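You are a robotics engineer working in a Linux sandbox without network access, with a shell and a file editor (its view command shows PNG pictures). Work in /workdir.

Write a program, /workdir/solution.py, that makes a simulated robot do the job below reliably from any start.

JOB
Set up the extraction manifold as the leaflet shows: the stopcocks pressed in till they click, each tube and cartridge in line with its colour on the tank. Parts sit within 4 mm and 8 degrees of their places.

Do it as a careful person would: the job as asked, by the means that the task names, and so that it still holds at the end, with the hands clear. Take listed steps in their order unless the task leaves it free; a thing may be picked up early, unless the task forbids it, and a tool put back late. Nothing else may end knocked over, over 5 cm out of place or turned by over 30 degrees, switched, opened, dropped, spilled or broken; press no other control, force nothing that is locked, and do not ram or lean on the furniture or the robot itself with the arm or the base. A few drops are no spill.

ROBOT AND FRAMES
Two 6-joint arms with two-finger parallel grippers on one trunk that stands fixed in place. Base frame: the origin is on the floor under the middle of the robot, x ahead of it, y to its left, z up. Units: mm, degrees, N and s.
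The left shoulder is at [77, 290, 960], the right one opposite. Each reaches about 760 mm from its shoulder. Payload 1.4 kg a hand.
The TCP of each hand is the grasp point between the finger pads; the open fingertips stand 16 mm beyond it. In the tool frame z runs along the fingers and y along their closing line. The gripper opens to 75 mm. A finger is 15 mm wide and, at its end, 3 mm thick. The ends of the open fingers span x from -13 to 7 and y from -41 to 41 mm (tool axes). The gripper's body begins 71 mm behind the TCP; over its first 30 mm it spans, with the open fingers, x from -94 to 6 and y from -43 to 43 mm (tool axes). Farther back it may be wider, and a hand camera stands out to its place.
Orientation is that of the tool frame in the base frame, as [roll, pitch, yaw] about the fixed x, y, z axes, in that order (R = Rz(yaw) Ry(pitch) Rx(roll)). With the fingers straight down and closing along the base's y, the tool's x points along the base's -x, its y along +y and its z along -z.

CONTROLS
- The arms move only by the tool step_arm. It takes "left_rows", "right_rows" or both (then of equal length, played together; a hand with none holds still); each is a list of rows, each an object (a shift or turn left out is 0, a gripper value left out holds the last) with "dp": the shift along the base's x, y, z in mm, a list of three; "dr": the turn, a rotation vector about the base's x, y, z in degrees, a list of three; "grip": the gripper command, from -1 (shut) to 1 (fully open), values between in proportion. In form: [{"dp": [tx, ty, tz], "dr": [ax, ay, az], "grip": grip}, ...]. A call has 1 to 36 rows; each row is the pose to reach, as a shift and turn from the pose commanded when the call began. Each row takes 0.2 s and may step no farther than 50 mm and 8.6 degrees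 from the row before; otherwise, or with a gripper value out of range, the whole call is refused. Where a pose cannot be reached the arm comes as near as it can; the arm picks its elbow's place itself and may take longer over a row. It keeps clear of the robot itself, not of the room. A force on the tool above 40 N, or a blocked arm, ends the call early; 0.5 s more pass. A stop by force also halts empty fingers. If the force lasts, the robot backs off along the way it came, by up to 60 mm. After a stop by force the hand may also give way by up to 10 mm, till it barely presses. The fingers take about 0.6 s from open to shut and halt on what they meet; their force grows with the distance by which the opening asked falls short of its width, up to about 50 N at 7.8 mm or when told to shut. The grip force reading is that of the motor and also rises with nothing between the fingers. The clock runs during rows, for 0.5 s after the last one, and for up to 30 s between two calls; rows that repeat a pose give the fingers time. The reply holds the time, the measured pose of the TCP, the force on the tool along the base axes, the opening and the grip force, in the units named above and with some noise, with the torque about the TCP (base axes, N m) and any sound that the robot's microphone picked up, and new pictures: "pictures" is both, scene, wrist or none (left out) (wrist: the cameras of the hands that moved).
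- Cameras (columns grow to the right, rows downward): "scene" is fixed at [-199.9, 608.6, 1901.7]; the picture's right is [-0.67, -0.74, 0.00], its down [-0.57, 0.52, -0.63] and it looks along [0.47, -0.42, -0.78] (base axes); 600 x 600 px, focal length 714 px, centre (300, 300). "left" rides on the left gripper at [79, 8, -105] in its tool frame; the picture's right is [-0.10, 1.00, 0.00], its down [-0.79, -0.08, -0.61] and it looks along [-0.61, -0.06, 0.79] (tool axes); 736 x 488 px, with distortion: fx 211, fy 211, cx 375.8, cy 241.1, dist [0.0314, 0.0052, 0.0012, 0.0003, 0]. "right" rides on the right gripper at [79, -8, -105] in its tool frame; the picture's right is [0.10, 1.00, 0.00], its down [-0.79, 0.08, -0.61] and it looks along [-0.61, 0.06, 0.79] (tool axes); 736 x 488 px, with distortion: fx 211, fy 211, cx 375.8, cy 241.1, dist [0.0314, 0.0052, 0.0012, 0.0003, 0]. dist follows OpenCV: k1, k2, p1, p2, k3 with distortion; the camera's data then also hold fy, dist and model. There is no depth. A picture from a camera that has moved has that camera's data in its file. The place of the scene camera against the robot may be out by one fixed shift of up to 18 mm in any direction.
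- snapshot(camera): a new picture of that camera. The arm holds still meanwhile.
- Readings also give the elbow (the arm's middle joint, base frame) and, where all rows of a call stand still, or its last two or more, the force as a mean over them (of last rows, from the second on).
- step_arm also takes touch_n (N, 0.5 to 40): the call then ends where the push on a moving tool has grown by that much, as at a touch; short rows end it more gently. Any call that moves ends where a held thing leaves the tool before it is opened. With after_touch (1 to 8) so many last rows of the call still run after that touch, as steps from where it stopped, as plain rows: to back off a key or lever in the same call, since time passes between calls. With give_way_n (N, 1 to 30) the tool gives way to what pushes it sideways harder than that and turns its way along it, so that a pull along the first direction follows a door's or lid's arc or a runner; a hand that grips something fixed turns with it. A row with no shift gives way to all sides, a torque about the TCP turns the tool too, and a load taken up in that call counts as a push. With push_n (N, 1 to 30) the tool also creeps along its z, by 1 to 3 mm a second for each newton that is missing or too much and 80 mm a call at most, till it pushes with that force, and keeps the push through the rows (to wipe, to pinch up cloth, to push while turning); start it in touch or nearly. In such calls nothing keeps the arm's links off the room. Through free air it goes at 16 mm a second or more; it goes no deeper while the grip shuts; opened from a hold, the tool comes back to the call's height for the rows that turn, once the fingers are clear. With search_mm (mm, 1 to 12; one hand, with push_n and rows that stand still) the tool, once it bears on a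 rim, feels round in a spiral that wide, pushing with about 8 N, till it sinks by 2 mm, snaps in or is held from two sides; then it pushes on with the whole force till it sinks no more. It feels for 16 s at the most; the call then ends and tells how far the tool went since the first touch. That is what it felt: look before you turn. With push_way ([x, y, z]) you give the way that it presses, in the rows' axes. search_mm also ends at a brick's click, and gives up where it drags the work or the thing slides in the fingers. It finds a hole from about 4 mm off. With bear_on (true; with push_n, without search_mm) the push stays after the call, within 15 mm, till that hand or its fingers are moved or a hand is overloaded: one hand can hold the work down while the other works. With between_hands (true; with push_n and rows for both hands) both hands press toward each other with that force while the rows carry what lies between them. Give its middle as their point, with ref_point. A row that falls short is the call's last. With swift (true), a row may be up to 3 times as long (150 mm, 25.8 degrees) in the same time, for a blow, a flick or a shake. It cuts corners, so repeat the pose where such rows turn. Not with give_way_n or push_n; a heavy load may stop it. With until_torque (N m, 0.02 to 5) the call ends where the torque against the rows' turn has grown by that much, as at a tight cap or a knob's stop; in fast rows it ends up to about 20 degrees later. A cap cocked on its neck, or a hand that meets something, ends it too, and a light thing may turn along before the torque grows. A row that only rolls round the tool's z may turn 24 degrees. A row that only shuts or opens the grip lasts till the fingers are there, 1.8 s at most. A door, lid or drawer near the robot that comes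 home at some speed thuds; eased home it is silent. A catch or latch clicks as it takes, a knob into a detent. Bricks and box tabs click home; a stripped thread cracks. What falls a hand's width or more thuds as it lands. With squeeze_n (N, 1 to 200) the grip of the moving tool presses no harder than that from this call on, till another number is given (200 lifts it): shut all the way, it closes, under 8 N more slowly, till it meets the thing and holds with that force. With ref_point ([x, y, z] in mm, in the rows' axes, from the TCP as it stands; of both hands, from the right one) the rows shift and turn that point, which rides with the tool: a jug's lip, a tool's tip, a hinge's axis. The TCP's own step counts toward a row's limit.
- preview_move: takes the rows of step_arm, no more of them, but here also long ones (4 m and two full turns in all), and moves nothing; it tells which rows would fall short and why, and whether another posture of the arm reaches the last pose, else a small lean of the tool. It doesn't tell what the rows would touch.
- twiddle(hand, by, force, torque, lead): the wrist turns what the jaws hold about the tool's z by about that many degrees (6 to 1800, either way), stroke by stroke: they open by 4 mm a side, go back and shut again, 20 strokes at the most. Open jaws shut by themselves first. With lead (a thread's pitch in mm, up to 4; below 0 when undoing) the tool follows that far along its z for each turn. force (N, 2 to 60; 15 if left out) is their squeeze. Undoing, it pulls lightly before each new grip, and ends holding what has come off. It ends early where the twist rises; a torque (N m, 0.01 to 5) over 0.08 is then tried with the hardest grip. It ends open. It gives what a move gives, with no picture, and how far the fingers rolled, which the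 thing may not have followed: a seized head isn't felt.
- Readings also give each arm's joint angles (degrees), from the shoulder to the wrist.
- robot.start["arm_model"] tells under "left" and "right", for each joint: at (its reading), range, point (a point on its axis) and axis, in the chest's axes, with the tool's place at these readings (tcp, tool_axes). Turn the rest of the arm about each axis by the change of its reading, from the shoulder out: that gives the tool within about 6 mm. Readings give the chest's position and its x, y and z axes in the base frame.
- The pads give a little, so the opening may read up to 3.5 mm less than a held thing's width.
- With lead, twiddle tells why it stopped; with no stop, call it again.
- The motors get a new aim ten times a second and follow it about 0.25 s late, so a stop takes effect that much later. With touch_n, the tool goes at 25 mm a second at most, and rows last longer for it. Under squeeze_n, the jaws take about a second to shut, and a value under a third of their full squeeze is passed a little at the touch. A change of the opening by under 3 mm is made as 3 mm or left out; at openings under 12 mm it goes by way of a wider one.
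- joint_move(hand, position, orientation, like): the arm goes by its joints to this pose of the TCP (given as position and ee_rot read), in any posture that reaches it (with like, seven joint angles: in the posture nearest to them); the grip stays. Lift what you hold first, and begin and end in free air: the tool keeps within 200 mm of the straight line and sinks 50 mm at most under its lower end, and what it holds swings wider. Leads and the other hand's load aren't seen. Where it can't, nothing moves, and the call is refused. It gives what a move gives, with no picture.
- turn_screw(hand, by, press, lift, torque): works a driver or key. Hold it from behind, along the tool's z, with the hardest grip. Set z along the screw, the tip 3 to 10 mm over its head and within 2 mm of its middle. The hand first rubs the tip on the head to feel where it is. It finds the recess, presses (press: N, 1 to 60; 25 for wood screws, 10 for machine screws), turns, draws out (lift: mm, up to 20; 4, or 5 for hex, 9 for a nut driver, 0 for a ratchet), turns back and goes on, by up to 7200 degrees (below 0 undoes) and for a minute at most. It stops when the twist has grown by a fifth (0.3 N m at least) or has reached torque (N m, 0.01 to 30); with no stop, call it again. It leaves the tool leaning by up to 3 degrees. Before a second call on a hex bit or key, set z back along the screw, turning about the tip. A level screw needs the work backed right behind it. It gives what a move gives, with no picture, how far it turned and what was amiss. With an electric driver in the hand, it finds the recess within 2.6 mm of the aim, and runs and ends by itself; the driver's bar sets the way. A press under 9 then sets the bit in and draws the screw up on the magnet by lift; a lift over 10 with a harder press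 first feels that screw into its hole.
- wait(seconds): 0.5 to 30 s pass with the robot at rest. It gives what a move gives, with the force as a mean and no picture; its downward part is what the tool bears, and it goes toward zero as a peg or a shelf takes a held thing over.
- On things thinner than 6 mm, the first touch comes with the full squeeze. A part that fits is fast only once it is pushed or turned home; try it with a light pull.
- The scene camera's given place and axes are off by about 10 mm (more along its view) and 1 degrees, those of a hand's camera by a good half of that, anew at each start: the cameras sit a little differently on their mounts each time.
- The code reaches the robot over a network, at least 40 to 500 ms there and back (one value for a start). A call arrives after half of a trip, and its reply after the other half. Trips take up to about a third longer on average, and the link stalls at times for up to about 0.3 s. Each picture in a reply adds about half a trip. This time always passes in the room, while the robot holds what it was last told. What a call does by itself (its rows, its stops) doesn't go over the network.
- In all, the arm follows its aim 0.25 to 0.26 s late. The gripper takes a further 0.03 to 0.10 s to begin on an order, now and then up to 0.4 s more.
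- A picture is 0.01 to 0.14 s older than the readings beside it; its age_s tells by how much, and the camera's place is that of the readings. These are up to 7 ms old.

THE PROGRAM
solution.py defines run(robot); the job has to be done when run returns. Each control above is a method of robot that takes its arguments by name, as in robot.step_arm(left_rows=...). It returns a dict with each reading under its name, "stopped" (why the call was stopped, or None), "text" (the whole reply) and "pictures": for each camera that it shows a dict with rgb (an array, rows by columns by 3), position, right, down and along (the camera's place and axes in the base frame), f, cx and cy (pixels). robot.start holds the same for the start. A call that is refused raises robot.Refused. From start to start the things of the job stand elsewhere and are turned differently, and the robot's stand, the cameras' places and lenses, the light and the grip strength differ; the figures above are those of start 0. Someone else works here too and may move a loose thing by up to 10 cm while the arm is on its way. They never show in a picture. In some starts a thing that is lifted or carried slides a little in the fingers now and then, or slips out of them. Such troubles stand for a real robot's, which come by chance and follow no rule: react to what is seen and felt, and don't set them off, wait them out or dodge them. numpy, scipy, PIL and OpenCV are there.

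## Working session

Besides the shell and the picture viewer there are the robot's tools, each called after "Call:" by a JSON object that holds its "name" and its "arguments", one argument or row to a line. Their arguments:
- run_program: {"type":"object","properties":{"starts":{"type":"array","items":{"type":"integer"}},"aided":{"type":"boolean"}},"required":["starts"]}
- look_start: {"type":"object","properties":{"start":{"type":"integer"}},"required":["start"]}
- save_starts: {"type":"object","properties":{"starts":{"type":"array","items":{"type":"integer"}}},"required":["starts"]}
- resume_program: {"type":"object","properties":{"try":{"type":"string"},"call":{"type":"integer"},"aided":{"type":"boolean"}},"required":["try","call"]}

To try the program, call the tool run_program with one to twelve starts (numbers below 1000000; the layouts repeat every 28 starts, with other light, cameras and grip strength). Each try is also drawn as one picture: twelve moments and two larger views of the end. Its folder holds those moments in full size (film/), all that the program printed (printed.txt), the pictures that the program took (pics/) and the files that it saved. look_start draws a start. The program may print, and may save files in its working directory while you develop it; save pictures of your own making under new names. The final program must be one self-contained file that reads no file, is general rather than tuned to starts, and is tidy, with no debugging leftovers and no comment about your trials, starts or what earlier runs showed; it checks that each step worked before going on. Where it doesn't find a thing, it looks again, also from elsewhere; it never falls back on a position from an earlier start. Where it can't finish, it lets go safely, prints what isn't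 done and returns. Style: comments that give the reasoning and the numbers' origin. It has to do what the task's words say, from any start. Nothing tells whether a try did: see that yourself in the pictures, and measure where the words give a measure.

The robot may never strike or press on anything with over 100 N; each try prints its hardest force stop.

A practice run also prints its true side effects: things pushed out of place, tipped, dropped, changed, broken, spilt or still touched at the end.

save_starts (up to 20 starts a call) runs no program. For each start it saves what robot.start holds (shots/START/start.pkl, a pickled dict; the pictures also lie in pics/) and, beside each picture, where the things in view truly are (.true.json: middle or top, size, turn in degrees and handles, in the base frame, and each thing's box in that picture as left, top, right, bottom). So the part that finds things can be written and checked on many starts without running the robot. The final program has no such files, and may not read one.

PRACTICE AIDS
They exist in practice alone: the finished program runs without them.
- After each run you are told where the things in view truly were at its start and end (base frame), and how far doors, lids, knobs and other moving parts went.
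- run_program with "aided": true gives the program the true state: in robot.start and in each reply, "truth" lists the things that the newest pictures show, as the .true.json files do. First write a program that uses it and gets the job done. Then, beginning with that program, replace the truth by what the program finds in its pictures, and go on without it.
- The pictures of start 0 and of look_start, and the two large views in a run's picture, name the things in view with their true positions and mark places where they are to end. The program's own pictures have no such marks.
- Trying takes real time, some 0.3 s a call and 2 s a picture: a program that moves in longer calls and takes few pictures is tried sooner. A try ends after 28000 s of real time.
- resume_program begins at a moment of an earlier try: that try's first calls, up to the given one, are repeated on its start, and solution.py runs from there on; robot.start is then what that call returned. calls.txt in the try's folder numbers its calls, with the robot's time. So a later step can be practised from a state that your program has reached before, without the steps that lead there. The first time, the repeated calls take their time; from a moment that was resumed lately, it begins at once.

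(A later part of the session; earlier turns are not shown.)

```bash
cd /workdir && ls && wc -l src/*.py && cat src/a_head.py src/d_world.py
```

```text
__pycache__
dev
mk.sh
pics
runs
shots
solution.py
src
start0
tmp
   78 src/a_head.py
  205 src/b_shape.py
  149 src/c_things.py
  437 src/d_world.py
  182 src/e_hand.py
  429 src/f_job.py
 1480 total
import cv2
import numpy as np
from scipy.linalg import block_diag
from scipy.ndimage import grey_dilation
from scipy.spatial import ConvexHull
from scipy.spatial.transform import Rotation

X, Y, Z = np.eye(3)
norm = np.linalg.norm


class Setback(Exception):
    """A step has gone wrong. Looking again and trying anew may mend it."""


# ---------------------------------------------------------------- poses

def pose(position=(0, 0, 0), degrees=(0, 0, 0)):
    """The matrix of a position and a rotation vector, or a stack of them."""
    shape = np.shape(degrees)
    T = np.zeros(np.broadcast_shapes(np.shape(position), shape)[:-1] + (4, 4))
    T[..., :3, :3] = Rotation.from_rotvec(np.radians(degrees).reshape(-1, 3)).as_matrix().reshape(shape + (3,))
    T[..., :3, 3], T[..., 3, 3] = position, 1
    return T


def frame(position, axes):
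    """The pose whose axes are the given columns, squared up."""
    return pose(position, Rotation.from_matrix(axes).as_rotvec(degrees=True))


def turn_of(T):
    return Rotation.from_matrix(T[..., :3, :3]).as_rotvec(degrees=True)


def inverse(T):
    return np.linalg.inv(T)


def apply(T, points):
    return np.asarray(points, float) @ np.swapaxes(T[..., :3, :3], -1, -2) + (T[:3, 3] if T.ndim == 2 else T[:, None, :3, 3])


def difference(T, start):
    """The shift and the turn, both in the base's axes, that lead from start to T."""
    return np.concatenate([T[..., :3, 3] - start[..., :3, 3], turn_of(T @ inverse(start))], -1)


def moved(T, step):
    """T after a shift and a turn about its own origin, both in the base's axes; or after each of many."""
    step = np.asarray(step, float)
    return pose(T[..., :3, 3] + step[..., :3], step[..., 3:]) @ pose(-T[..., :3, 3]) @ T


def raised(T, height):
    return pose(np.multiply.outer(height, Z)) @ T


def heading_of(v):
    return np.degrees(np.arctan2(v[..., 1], v[..., 0]))


def unit(v):
    return v / (norm(v, axis=-1, keepdims=True) + 1e-12)


def twists(position, axes):
    """What a mm along each axis and a degree about each do: columns of (speed at the origin, spin)."""
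    (x, y, z), columns = position, np.zeros((6, 6))
    columns[:3, :3], columns[3:, 3:] = axes[:3, :3], np.radians(axes[:3, :3])
    columns[:3, 3:] = [[0, -z, y], [z, 0, -x], [-y, x, 0]] @ columns[3:, 3:]
    return columns


def grid(*axes):
    return np.stack(np.meshgrid(*axes, indexing="ij"), -1).reshape(-1, len(axes))


# ---------------------------------------------------------------- what is known, and how well

class Belief:
    """All that is not known exactly, as the mean and covariance of one Kalman filter."""

    def __init__(self):
        self.mean, self.cov = np.zeros(0), np.zeros((0, 0))

    def add(self, sigmas):
        self.cov = block_diag(self.cov, np.diag(np.square(sigmas)))
        self.mean = np.r_[self.mean, np.zeros(len(sigmas))]
        return slice(len(self.mean) - len(sigmas), len(self.mean))

    def loosen(self, slot, sigmas):
        self.cov[slot, slot] += np.diag(np.square(sigmas))

    def fade(self, slot, keep, sigmas):
        """Keeps that share of what is known of a slot and fills up with fresh doubt."""
        self.mean[slot] *= keep
        self.cov[slot] *= keep
        self.cov[:, slot] *= keep
        self.loosen(slot, np.sqrt(1 - keep ** 2) * np.array(sigmas))


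class Arm:
    """Where an arm's tool and camera truly are, given its readings.

    The readings are off by a shifted base, an offset in each joint, a sag that grows with each joint's load, and a
    small rest that changes as the arm moves. The filter learns all of these from the pictures."""

    REST = [0.6] * 3 + [0.1] * 3
    SOFTNESS = np.array([0, 0.03, 0.03, 0.35, 0.9, 0])     # degrees per N m
    STIFFNESS = np.array([200, 350, 200, 10, 10, 10])      # N m per radian by which a motor is kept from its aim
    MASSES = np.array([1.2, 0.85, 0.46, 0.35, 0.75])       # kg: upper arm, forearm, two wrist links, hand

    def __init__(self, belief, name, start):
        self.belief, self.name = belief, name
        model = start["arm_model"][name]
        self.joints = [k for k, (low, high) in enumerate(model["range"]) if high > low]
        self.zero, self.limits, points, axes = (np.array(model[key], float)[self.joints]
                                                for key in ("at", "range", "point", "axis"))
        chest = frame(start["chest position"], np.transpose(start["chest axes"]))
        self.points, self.axes = apply(chest, points), unit(axes) @ chest[:3, :3].T
        self.home = chest @ frame(model["tcp"], np.transpose(model["tool_axes"]))
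        self.base = belief.add([8, 5, 8, 0.4, 1, 0.2])
        self.offsets = belief.add([1.2, 1.2, 1.2, 2.6, 1.8, 3])
        self.softness = belief.add([0.001, 0.02, 0.02, 0.1, 0.4, 0.001])
        self.mount = belief.add([4, 4, 7, 0.5, 0.5, 0.5])
        self.rest = belief.add(self.REST)
        self.bloom = belief.add([0.15])     # pixels by which light spreads over an edge
        self.held, self.load = None, 0.0
        self.greys = []                     # the table's colour in each of its pictures
        self.reading = self.placed_for = None
        self.read(start)

    def read(self, reply):
        turn = Rotation.from_euler("xyz", reply[self.name + "_ee_rot"], degrees=True).as_rotvec(degrees=True)
        reading = pose(reply[self.name + "_position"], turn)
        if self.reading is not None:
            step = difference(reading, self.reading)
            # Gear play turns over within the first millimetres of a move; the remainder changes with the posture.
            travel = norm(step[:3]) + 4 * norm(step[3:])
            self.belief.fade(self.rest, np.exp(-0.02 - 0.2 * np.tanh(travel / 4) - travel / 150), self.REST)
        self.reading = reading
        self.angles = np.array(reply[self.name + "_joint angles"], float)[self.joints]
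        self.width = reply[self.name + "_width"]
        self.force = np.array(reply.get(self.name + "_mean force", reply[self.name + "_force"]))
        data = (reply.get("pictures") or {}).get(self.name)
        if data:
            self.lens = inverse(reading) @ frame(data["position"], np.transpose([data[k] for k in ("right", "down", "along")]))

    def links(self, angles):
        """For rows of joint angles: the tool's pose, and a point and the axis of each joint."""
        turns = pose(self.points, (angles - self.zero)[..., None] * self.axes) @ pose(-self.points)
        for k in range(1, 6):
            turns[:, k] = turns[:, k - 1] @ turns[:, k]
        axes = np.einsum("nkij,kj->nki", turns[..., :3, :3], self.axes)
        return turns[:, 5] @ self.home, np.einsum("nkij,kj->nki", turns[..., :3, :3], self.points) + turns[..., :3, 3], axes

    def torques(self, angles):
        tool, points, axes = self.links(angles)
        centres = np.concatenate([(points[:, 1:4] + points[:, 2:5]) / 2, points[:, 5:],
                                  apply(tool, [(-44, 0, -110), (0, 0, 0)])], 1)
        weights = -9.81e-3 * np.outer(np.r_[self.MASSES, self.load], Z)
        moments = np.cross(centres[:, None] - points[:, :, None], weights)
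        return np.einsum("njlk,njk,jl->nj", moments, axes, np.triu(np.ones((6, 6)), -1))

    def true_angles(self, angles):
        mean = self.belief.mean
        return angles + mean[self.offsets] + (self.SOFTNESS + mean[self.softness]) * self.torques(angles)

    def stand(self):
        return moved(pose(self.points[0]), self.belief.mean[self.base]) @ pose(-self.points[0])

    def error(self, angles):
        """What turns a read pose into the true one, at rows of joint angles."""
        return self.stand() @ self.links(self.true_angles(angles))[0] @ inverse(self.links(angles)[0])

    def place(self):
        """The tool's true pose, and its twist per unit of each unknown."""
        state = np.r_[self.belief.mean, self.angles, self.reading.ravel(), self.load].tobytes()
        if state != self.placed_for:
            angles, stand = self.angles[None], self.stand()
            _, points, axes = self.links(self.true_angles(angles))
            points, spins = apply(stand, points[0]), np.radians(axes[0] @ stand[:3, :3].T)
            T = moved(self.error(angles)[0] @ self.reading, self.belief.mean[self.rest])
            rate = np.zeros((6, len(self.belief.mean)))
            rate[:, self.base] = twists(points[0], np.eye(3))
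            rate[:, self.offsets] = np.hstack([np.cross(points, spins), spins]).T
            rate[:, self.softness] = rate[:, self.offsets] * self.torques(angles)
            rate[:, self.rest] = twists(T[:3, 3], np.eye(3))
            self.placed_for, self.placed = state, (T, rate)
        return self.placed[0].copy(), self.placed[1].copy()

    def pose(self):
        return self.place()[0]

    def camera(self):
        T, rate = self.place()
        T = T @ self.lens @ pose(*self.belief.mean[self.mount].reshape(2, 3))
        rate[:, self.mount] = twists(T[:3, 3], T)
        return T, rate

    def solve(self, goals):
        """The joint angles that bring the true tool to each goal, and by how many mm each is missed."""
        angles = np.tile(self.angles, (len(goals), 1))
        scale = np.array([1, 1, 1, 3.5, 3.5, 3.5])      # a degree counts as its arc at the hand's length
        for k in range(24):
            if k in (0, 12):
                wanted = inverse(self.error(angles)) @ goals
            tool, points, axes = self.links(angles)
            miss = difference(wanted, tool) * scale
            rate = np.concatenate([np.cross(np.radians(axes), tool[:, None, :3, 3] - points), axes], 2) * scale
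            step = np.linalg.solve(rate @ rate.swapaxes(1, 2) + 0.02 * np.eye(6), rate @ miss[..., None])[..., 0]
            step *= np.minimum(1, 20 / (np.abs(step).max(1, keepdims=True) + 1e-9))
            angles = np.clip(angles + step, self.limits[:, 0] + 3, self.limits[:, 1] - 3)
        return angles, norm(miss, axis=1)

    def slack(self, goals):
        """By how many mm the arm is short of full stretch at each goal. Minus infinity beyond a joint's range."""
        angles, miss = self.solve(goals)
        tool, points, _ = self.links(angles)
        wrists = (inverse(self.error(angles)) @ goals @ inverse(tool) @ pose(points[:, 3]))[:, :3, 3]
        slack = norm(np.diff(self.points[1:4], axis=0), axis=1).sum() - norm(wrists - points[:, 1], axis=1)
        return np.where((miss < 1) | (slack < 3), slack, -np.inf)


class Thing:
    """A rigid thing that rests on the table, on another thing, or in a hand."""

    def __init__(self, world, name, shape, play=0.0):
        self.belief, self.name, self.shape = world.belief, name, shape
        self.play = play        # how many mm a touch may shift it on what it rests on
        self.slot = self.belief.add([0.02] * 6)
        self.parent, self.local = None, np.eye(4)
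        self.found = False
        self.whereabouts = []   # while it is not found: where it may be, as arguments of put
        self.small = len(shape.marks) == 1              # mostly white or clear, and told by its one coloured piece
        self.votes = np.zeros((len(shape.marks), 3))    # how blue, green and yellow its marks have looked
        world.things.append(self)

    def put(self, parent, local, sigmas):
        """Expects it at that pose on the parent, give or take that many mm and degrees along its own axes."""
        self.parent, self.local = parent, local
        self.belief.fade(self.slot, 0, sigmas)

    def loosen(self, sigmas):
        self.belief.loosen(self.slot, sigmas)

    def jolt(self):
        """Allows for a touch, which may have shifted it and all that it rests on."""
        self.loosen(self.play * np.array([1, 1, 0.1, 0.05, 0.05, 0.5]))
        if isinstance(self.parent, Thing):
            self.parent.jolt()

    def place(self):
        T, rate = self.parent.place() if self.parent else (np.eye(4), np.zeros((6, len(self.belief.mean))))
        expected = T @ self.local
        T = expected @ pose(*self.belief.mean[self.slot].reshape(2, 3))
        rate[:, self.slot] = twists(T[:3, 3], expected)
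        return T, rate

    def pose(self):
        T = self.local @ pose(*self.belief.mean[self.slot].reshape(2, 3))
        return self.parent.pose() @ T if self.parent else T

    def lose(self):
        """Gives up its place. Someone may have moved it by up to 100 mm, on the table or onto a board."""
        T = self.pose()
        if not self.small:
            level = pose(np.r_[T[:2, 3], TABLE + MAT / 2], heading_of(T[:3, 0]) * Z)
            self.whereabouts.insert(0, (None, level, [55, 55, 4, 1, 1, 20]))
        self.put(None, T, [0.02] * 6)
        self.found = False

    def carrier(self):
        """The arm that it moves with, if any."""
        return self.parent.carrier() if isinstance(self.parent, Thing) else self.parent

    def colour(self, mark=0):
        return self.votes[mark].argmax()

    def known(self):
        return self.found and (not isinstance(self.parent, Thing) or self.parent.known())


class World:
    """Fits the things' outlines to the pictures, and thereby the arms' errors too."""

    def __init__(self):
        self.belief, self.things = Belief(), []
        self.random = np.random.default_rng(0)

    def obstacles(self, *but):
        """Shape and pose of all that is known, but for these things and the things of these hands."""
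        return [(thing.shape, thing.pose()) for thing in self.things
                if thing.known() and thing not in but and thing.carrier() not in but]

    def hidden(self, eye, points, owners):
        """Which points, each on the thing with that index, cannot be seen from the eye."""
        hidden = np.zeros(len(points), bool)
        for index, thing in enumerate(self.things):
            if thing.known():
                back = inverse(thing.pose())
                hidden |= thing.shape.hides(apply(back, eye), apply(back, points), np.where(owners == index, -0.3, 0.5))
        return hidden

    def outlines(self, camera, picture, things):
        """For the edge points that the camera should see: owner, place, pixel, normal, tone, and how many pixels
        each moves along its normal per mm."""
        eye, back = camera[:3, 3], inverse(camera)
        rows = [np.zeros((0, 11))]
        for thing in things:
            T = thing.pose()
            own = thing.shape.outline(apply(inverse(T), eye))
            rows.append(np.column_stack([apply(T, own[:, :3]), own[:, 3:6] @ T[:3, :3].T, own[:, 6:9] @ T[:3, :3].T,
                                         own[:, 9], np.full(len(own), self.things.index(thing))]))
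        rows = np.vstack(rows)
        seen = apply(back, rows[:, :3])
        # Beyond 480 mm the parts are too few pixels wide to tell one edge from the next.
        rows = rows[(seen[:, 2] > 30) & (norm(seen, axis=1) < 480) & picture.shows(picture.pixels(seen))]
        rows = rows[~self.hidden(eye, rows[:, :3], rows[:, 10])]
        places = rows[:, :3]
        pixels = picture.pixels(apply(back, places))
        slopes = np.stack([(picture.pixels(apply(back, places + 0.1 * axis)) - pixels) / 0.1 for axis in (X, Y, Z)], 2)
        normals = unit(np.einsum("nij,nj->ni", slopes, rows[:, 3:6]))[:, ::-1] * (1, -1)
        normals *= np.sign(np.einsum("ni,nij,nj->n", normals, slopes, rows[:, 6:9]))[:, None]
        return rows[:, 10].astype(int), places, pixels, normals, rows[:, 9].astype(int), np.einsum("ni,nij->nj", normals, slopes)

    def fit(self, arm, picture, things, prior, widest):
        """One update of the filter, iterated from the present mean with a narrowing search for each edge.

        Returns the new covariance and, for each thing, how many edge points were due and how many agree."""
        belief = self.belief
        information = inverse(belief.cov)
        for narrowing in (1, 0.8, 0.55, 0.35, 0.2, 0.1, 0.1):
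            camera, camera_rate = arm.camera()
            owners, places, pixels, normals, tones, slopes = self.outlines(camera, picture, things)
            total, pull, tally = information.copy(), information @ (prior - belief.mean), {}
            for index in np.unique(owners):
                thing, own = self.things[index], owners == index
                rate = np.vstack([thing.place()[1] - camera_rate, np.eye(len(prior))[arm.bloom]])
                rows = np.column_stack([slopes[own], np.cross(places[own], slopes[own]), np.ones(own.sum())])
                doubt = np.sqrt(((rows @ (rate @ belief.cov @ rate.T)) * rows).sum(1))
                spread = np.hypot(np.minimum(1.3 * doubt, widest) * narrowing, 0.8)
                offsets, rows[:, 6] = picture.find_edges(pixels[own], normals[own], tones[own], spread)
                misses = np.nan_to_num(offsets - rows[:, 6] * belief.mean[arm.bloom], nan=1e3)
                noise = np.hypot(0.5 * spread, 0.2 * norm(slopes[own], axis=1))
                # A thing's edge points share their errors: together they count as 30 at the most.
                weights = min(1, 30 / own.sum()) / (1 + (misses / noise) ** 2 / 2) ** 2 / noise ** 2
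                total += rate.T @ (rows.T * weights @ rows) @ rate
                pull += rate.T @ (rows.T @ (weights * misses))
                telling = (tones[own] == VIVID) | (not thing.small)
                tally[thing] = (telling.sum(), (np.abs(misses) < 2 * noise)[telling].sum())
            belief.mean = belief.mean + np.linalg.solve(total, pull)
        cov = inverse(total)
        return (cov + cov.T) / 2, tally

    def doubt(self, arm, thing):
        """The shift and turn of a thing against a camera, per unit of each unknown, and their covariance."""
        T, rate = thing.place()
        rate = np.linalg.solve(twists(T[:3, 3], np.eye(3)), rate - arm.camera()[1])
        return rate, rate @ self.belief.cov @ rate.T

    def best_step(self, arm, picture, things, slot, steps):
        """Tries out steps of a slot's unknowns that are too long for the fit, which would catch on the wrong edges.

        Returns the one that suits the picture best, and whether it does so far better than staying."""
        camera, camera_rate = arm.camera()
        _, places, pixels, normals, tones, slopes = self.outlines(camera, picture, things)
        if len(places) < 15:
            return np.zeros(6), False
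        rows = np.column_stack([slopes, np.cross(places, slopes)]) @ (things[0].place()[1] - camera_rate)[:, slot]
        steps = np.vstack([np.zeros(6), steps])
        shifts = steps @ rows.T
        support = picture.support(pixels, normals, tones, shifts)
        best = (support - 0.1 * norm(steps, axis=1)).argmax()
        # What is within a pixel, the fit finds by itself.
        return steps[best], support[best] > 1.2 * support[(shifts ** 2).mean(1) < 1].max() + 4

    def jump(self, arm, picture, things, slot, steps):
        """Takes the best of these steps if it is clearly called for. Returns whether it was."""
        step, called_for = self.best_step(arm, picture, things, slot, steps)
        if called_for:
            self.belief.mean[slot] += step
            self.belief.cov[slot, slot] += np.outer(step, step) / 9
            self.belief.loosen(slot, 0.6 * steps.any(0))
        return called_for

    def absorb(self, arm, picture, skip):
        """Learns from all the things whose outlines can be foreseen well. Returns the share of each that agrees."""
        eye, shares = arm.camera()[0][:3, 3], {}
        things = [thing for thing in self.things if thing.known() and thing not in skip and
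                  np.sqrt(np.trace(self.doubt(arm, thing)[1][:3, :3])) < 0.04 * norm(thing.pose()[:3, 3] - eye)]
        # After a long move the arm may be up to 6 mm from where it is thought to be.
        self.jump(arm, picture, [thing for thing in things if not thing.carrier()], arm.rest,
                  grid(*[np.arange(-6, 7.0)] * 3, [0], [0], [0]))
        # A held part may have slid down in the fingers, or swung between them on touching something.
        for part in things:
            if part.carrier() and part is part.carrier().held:
                steps = grid(np.arange(-4, 25), np.arange(-4, 5), np.arange(-18, 19)) @ part.slips()
                for _ in range(3):
                    if not self.jump(arm, picture, [part], part.slot, steps):
                        break
        prior = self.belief.mean
        while True:
            self.belief.mean = prior
            cov, tally = self.fit(arm, picture, things, prior, 8)
            shares.update({thing: agree / due for thing, (due, agree) in tally.items() if due >= 10})
            # What has been moved would only mislead: fit again without it.
            astray = [thing for thing in things if shares.get(thing, 1) < 0.35]
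            if not astray:
                self.belief.cov = cov
                return shares
            things = [thing for thing in things if thing not in astray]

    def family(self, thing):
        return [thing] + [member for child in self.things if child.parent is thing and child.found
                          for member in self.family(child)]

    def guesses(self, arm, picture, thing, count):
        """The poses within its doubt at which a thing's marks suit the picture best, in the camera's frame."""
        T, back = thing.pose(), inverse(arm.camera()[0])
        marks = [(apply(inverse(T) @ member.pose(), place), look, sign)
                 for member in self.family(thing) for place, look, sign in member.shape.marks]
        kinds = [(look, sign) for _, look, sign in marks]
        maps = {look: cv2.GaussianBlur(picture.looks[look], (0, 0), 1.5) for look, _ in kinds}
        root = np.linalg.cholesky(self.doubt(arm, thing)[1])

        def score(draws):
            poses, total = (back @ moved(T, draws @ root.T))[:, :3], -0.002 * (draws ** 2).sum(1)
            for place, look, sign in marks:
                pixels = picture.pixels(poses @ np.r_[place, 1])
                column, row = np.clip(pixels.round(), 0, picture.size - 1).astype(int).T
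                total += sign * np.where(picture.shows(pixels), maps[look][row, column], 0.3) / kinds.count((look, sign)) ** 0.5
            return total

        draws = self.random.uniform(-2, 2, (count, 6))
        draws = draws[np.argsort(-score(draws))[:600]]
        # Each of the best climbs by itself, so that a row's likeness to itself one place on cannot win.
        for size in np.geomspace(8, 1, 12):
            trials = draws + self.random.normal(size=(12,) + draws.shape) * np.minimum(
                size * np.array([1, 1, 1, 0.5, 0.5, 0.5]) / np.diag(root), 0.5) * (np.arange(12) > 0)[:, None, None]
            scores = score(trials.reshape(-1, 6)).reshape(12, -1)
            draws = trials[scores.argmax(0), np.arange(len(draws))]
        steps, best = (draws @ root.T)[np.argsort(-scores.max(0))], []
        while len(steps) and len(best) < 3:
            best.append(back @ moved(T, steps[0]))
            steps = steps[norm((steps - steps[0]) * (1, 1, 0.3, 0.3, 0.3, 1), axis=1) > 10]
        return best

    def search(self, arm, picture, thing, count=150000):
        """Looks for a thing anywhere within its doubt. Returns whether it was found."""
        belief, was_found = self.belief, thing.found
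        prior, results = belief.mean, []
        thing.found = True
        for guess in self.guesses(arm, picture, thing, count):
            belief.mean = prior
            for _ in range(3):
                rate, cov = self.doubt(arm, thing)
                belief.mean = belief.mean + belief.cov @ rate.T @ np.linalg.solve(
                    cov, difference(arm.camera()[0] @ guess, thing.pose()))
            # The marks place it to within some 5 mm; its edges do the rest.
            for size in (5, 3, 2, 1):
                steps = self.random.normal(size=(3000, 6)) * size * (1, 1, 1, 0.4, 0.4, 0.4)
                belief.mean[thing.slot] += self.best_step(arm, picture, self.family(thing), thing.slot, steps)[0]
            cov, tally = self.fit(arm, picture, self.family(thing), prior, 2.5)
            due, agree = np.sum([(0, 0)] + list(tally.values()), 0)
            results.append((agree - (0.4 * due + 2 if thing.small else 0.55 * due + 8), belief.mean, cov))
        surplus, mean, cov = max(results, key=lambda result: result[0])
        belief.mean, belief.cov, thing.found = (mean, cov, True) if surplus > 0 else (prior, belief.cov, was_found)
        return surplus > 0

    def seek(self, arm, picture, thing):
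        """Searches round a thing's place or, if that is not known, at each of its whereabouts."""
        if thing.found:
            return self.search(arm, picture, thing)
        for place in thing.whereabouts:
            thing.put(*place)
            if self.search(arm, picture, thing):
                return True
        return False

    def see(self, arm, data):
        picture, back = Picture(data), inverse(arm.camera()[0])
        table = apply(back, grid(np.arange(330, 660, 15.0), np.arange(-400, 450, 15.0), [TABLE]))
        pixels = picture.pixels(table)
        pixels = pixels[picture.shows(pixels) & (table[:, 2] > 0)]
        if len(pixels) > 100 or not arm.greys:
            arm.greys.append(np.median(picture.sample(pixels[None])[0], 0))
        # The exposure changes from picture to picture, the cast does not. The boards are as red as the table.
        picture.classify(np.median([grey / grey[0] for grey in arm.greys], 0) * arm.greys[-1][0])
        return picture

    def read_marks(self, arm, picture):
        """Notes the colours of the labels and the bands. Returns the small parts whose colour shows where it should."""
        camera, shown = arm.camera()[0], set()
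        marks = [(thing, index, look, apply(thing.pose(), place)) for thing in self.things if thing.known()
                 for index, (place, look, sign) in enumerate(thing.shape.marks) if sign > 0 and look in (RED, COLOURED)]
        places = np.reshape([mark[3] for mark in marks], (-1, 3))
        pixels = picture.pixels(apply(inverse(camera), places))
        # The marks lie inside their parts, so the line of sight is tested from 10 mm beside them on.
        sights = camera[:3, 3] - places
        nearer = places + 10 * sights / norm(sights * (1, 1, 0.35), axis=1, keepdims=True)
        clear = picture.shows(pixels) & ~self.hidden(camera[:3, 3], nearer, np.full(len(places), -1))
        for k in np.flatnonzero(clear):
            (thing, index, look, place), (column, row) = marks[k], pixels[k].round().astype(int)
            red, green, blue = picture.rgb[row, column]
            # Yellow has half a lead in green and green half a lead in yellow, so the greatest lead tells all three.
            leads = np.array([2 * blue - red - green, 2 * green - red - blue, red + green - 2 * blue])
            thing.votes[index] += leads / (red + green + blue + 40) * (150 / norm(place - camera[:3, 3])) ** 2
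            if thing.small and picture.looks[look if look == RED else thing.colour(),
                                             row - 2:row + 3, column - 2:column + 3].max() > 0.7:
                shown.add(thing)
        return shown
```

```bash
cd /workdir && cat src/e_hand.py
```

```text
# ---------------------------------------------------------------- moving the hands

def hand_pose(position, heading, tilt):
    """The tool with its fingers leaning from straight down by tilt toward heading, and closing level."""
    return pose(position, np.multiply.outer(heading, Z)) @ pose(degrees=np.multiply.outer(180 - np.array(tilt), Y))


def between(start, end, spacing):
    """Poses along the straight way from start to end, at most that many mm, or a quarter as many degrees, apart."""
    step = difference(end, start)
    count = int(max(norm(step[:3]), 4 * norm(step[3:])) / spacing) + 1
    return moved(start, np.outer(np.arange(1, count + 1) / count, step))


def clearance(poses, points, obstacles, enough):
    """For each pose of a tool, how near these points of it come to the table or an obstacle; `enough` at the most."""
    places = apply(poses, points).reshape(-1, 3)
    nearest = np.minimum(places[:, 2] - TABLE, enough)
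    for shape, T in obstacles:
        corners = apply(T, np.vstack([hull.points for hull, _, _ in shape.solids]))
        near = ((places > corners.min(0) - enough) & (places < corners.max(0) + enough)).all(1)
        nearest[near] = np.minimum(nearest[near], shape.distance(apply(inverse(T), places[near]), enough))
    return nearest.reshape(len(poses), len(points)).min(1)


class Hand(Arm):
    """An arm that moves its true tool, as the filter knows it, and keeps off the things that are known."""

    # A straight elbow has to swing far for a millimetre, which jerks the hand. This much slack keeps it bent by 28 degrees.
    SLACK = 16

    def __init__(self, robot, world, name):
        super().__init__(world.belief, name, robot.start)
        self.robot, self.world = robot, world
        self.side = 1 if name == "left" else -1
        self.other, self.calibrated = None, False
        self.fingers = Thing(world, "fingers", finger_shape(self.width))
        self.gripper = Thing(world, "gripper", gripper_shape())
        for part in (self.fingers, self.gripper):
            part.parent, part.found = self, True
        self.finger_skin, self.gripper_skin = finger_shape(0.02).skin(4), self.gripper.shape.skin(14)

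    def send(self, steps, width=None, **options):
        grip = {} if width is None else {"grip": float(np.clip(2 * width / OPEN - 1, -1, 1))}
        rows = [{"dp": step[:3].tolist(), "dr": step[3:].tolist(), **grip} for step in np.array(steps, float)]
        reply = self.robot.step_arm(**{self.name + "_rows": rows}, **options)
        for hand in (self, self.other):
            hand.read(reply)
        self.fingers.shape = finger_shape(self.width)
        part = self.held
        # The pads give by up to 3.5 mm; fingers that are nearer than that hold nothing.
        if part and self.width < part.girth - 5:
            self.held, self.load = None, 0
            part.lose()
            raise Setback(f"the {part.name} has slipped out of the fingers")
        if part and any(sound in str(reply.get("heard")) for sound in ("snap", "click")):
            part.clicked = True
        return reply

    def grip(self, width):
        return self.send(np.zeros((2, 6)), width)

    def steps_to(self, goals):
        """The rows that lead to these true poses. They count from the reading, so the arm's present sag is kept."""
        readings = inverse(self.error(self.solve(goals)[0])) @ moved(goals, -self.belief.mean[self.rest])
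        return difference(readings, self.reading)

    def eased(self, goal):
        """The goal, or if that would stretch the arm too far, the goal leant back about the held part's foot."""
        foot = pose((inverse(self.pose()) @ self.held.pose())[:3, 3]) if self.held else np.eye(4)
        axis = unit(np.cross(goal[:3, 3] - self.points[0], Z))
        for _ in range(3):
            lack = self.SLACK - self.slack(goal[None])[0]
            # The wrist is some 260 mm from the foot, so a degree gains 4.5 mm.
            if 0.5 < lack < np.inf:
                goal = moved(goal @ foot, np.r_[0, 0, 0, axis * lack / 4.5]) @ inverse(foot)
        return goal

    def go(self, goal, pace=25, **options):
        """Straight to a pose, at that many mm a row."""
        goal = self.eased(goal)
        while True:
            way = between(self.pose(), goal, pace)
            if self.send(self.steps_to(way[:36]), **options)["stopped"]:
                raise Setback(f"the {self.name} hand has met something on its way")
            if len(way) <= 36:
                return

    def nudge(self, T, step):
        """Shifts and turns the pose T, which rides with the tool. Two more rows let the joints stop creeping."""
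        steps = self.steps_to(between(self.pose(), self.eased(moved(T, step) @ inverse(T) @ self.pose()), 5))
        if self.send(np.vstack([steps, steps[-1], steps[-1]]))["stopped"]:
            raise Setback(f"the {self.name} hand is blocked")

    def settle(self, goal, within):
        """The joints stick and slip by about 1 mm, so this repeats small moves till one of them ends near enough."""
        for _ in range(6):
            step = difference(goal, self.pose())
            if norm(step[:2]) < within and abs(step[2]) < 1 + within and norm(step[3:]) < 0.5 + within / 2:
                return
            self.nudge(self.pose(), 0.7 * step)

    def press(self):
        """Pushes straight down, harder and harder till the held part clicks in, and eases off.

        The wrist is twenty times as soft as the elbow, so a hand that is just sent lower pushes along its slant and
        tips the tank. Instead each joint is aimed off by what its share of an upright force takes."""
        angles, (tool, points, axes) = self.angles, self.links(self.angles[None])
        levers = np.cross(axes[0], tool[0, :3, 3] - points[0]) / 1000
        aims, demand = [tool[0]], np.zeros(3)
        for force in np.arange(0, 34, 2.0):
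            demand += 2 * Z + (0.2, 0.2, 0.4) * (force * Z - self.force)
            aim = self.links((angles - np.degrees(levers @ demand / self.STIFFNESS))[None])[0][0]
            # With its aim 140 mm or 30 degrees away the arm counts as blocked, and at 40 N it stops.
            offset = difference(aim, aims[0])
            if self.held.clicked or norm(offset[:3]) > 125 or norm(offset[3:]) > 26 or norm(self.force) > 35:
                break
            if self.send(np.outer([1 / 3, 2 / 3, 1, 1, 1], difference(aim, aims[-1])))["stopped"]:
                return
            aims.append(aim)
        self.send(difference(np.array(aims[::-1] + aims[:1]), aims[-1]))

    def skin(self, width):
        apart = np.sign(self.finger_skin[:, 1:2]) * width / 2 * Y
        return np.vstack([self.finger_skin + apart, self.gripper_skin])

    def travel(self, goal, width=None):
        """Straight, or else up, across and down: the lowest way on which hand and load pass everything by 15 mm."""
        here, obstacles = self.pose(), self.world.obstacles(self)
        points = self.skin(max(self.width, width or 0))
        if self.held:
            points = np.vstack([points, apply(inverse(here) @ self.held.pose(), self.held.shape.skin(12))])
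        for level in min(here[2, 3], goal[2, 3]) + np.arange(0, 400, 12):
            up, over = (self.eased(raised(T, max(level - T[2, 3], 0))) for T in (here, goal))
            way = np.concatenate([up[None], between(up, over, 15)])
            room = clearance(way, points, obstacles, 15)
            # Where an end of it lies between things, the way may narrow toward that end, down to 6 mm.
            needs = [max(room[end] - 1, 6) + 0.25 * norm(way[:, :3, 3] - way[end, :3, 3], axis=1) for end in (0, -1)]
            if (room >= np.minimum(np.minimum(*needs), 15)).all():
                break
        else:
            raise Setback(f"the {self.name} hand finds no free way")
        for leg, grip in ((up, None), (over, width), (goal, None)):
            if norm(difference(leg, self.pose())) > 5 or grip:
                self.go(leg, width=grip)

    def withdraw(self):
        """Draws the open fingers 40 mm away from what they stand around: backward if that is as free, else upward."""
        here, obstacles = self.pose(), self.world.obstacles(self)
        ways = [between(here, goal, 8) for goal in (here @ pose(-40 * Z), raised(here, 40))]
        self.go(max(ways, key=lambda way: clearance(way, self.skin(self.width), obstacles, 3).sum())[-1], 6)

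    def picture(self):
        return self.world.see(self, self.send(np.zeros((1, 6)), pictures="wrist")["pictures"][self.name])

    def look(self, *sought):
        """Takes a picture, searches it for the sought things, and learns from all that it shows.

        Returns for each thing in view the share of its outline that is borne out."""
        picture, world = self.picture(), self.world
        if self.held:
            self.held.slacken(0.3)
        found = [member for thing in sought if world.seek(self, picture, thing) for member in world.family(thing)]
        shares = world.absorb(self, picture, skip=found + [self.other.fingers])
        # The small parts show few edges; their colour in its place proves as much.
        shares.update(dict.fromkeys(world.read_marks(self, picture) | set(found), 1))
        return shares

    def calibrate(self):
        """Finds the camera's true mount from the outline of the open fingers."""
        picture, prior = self.picture(), self.belief.mean
        for shift in grid((0, -6, 6), (0, -6, 6)):
            self.belief.mean = prior.copy()
            self.belief.mean[self.mount][:2] += shift
            cov, tally = self.world.fit(self, picture, [self.fingers], prior, 10)
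            due, agree = tally[self.fingers]
            if agree > 0.85 * due:
                self.belief.cov, self.calibrated = cov, True
                return
        self.belief.mean = prior
```

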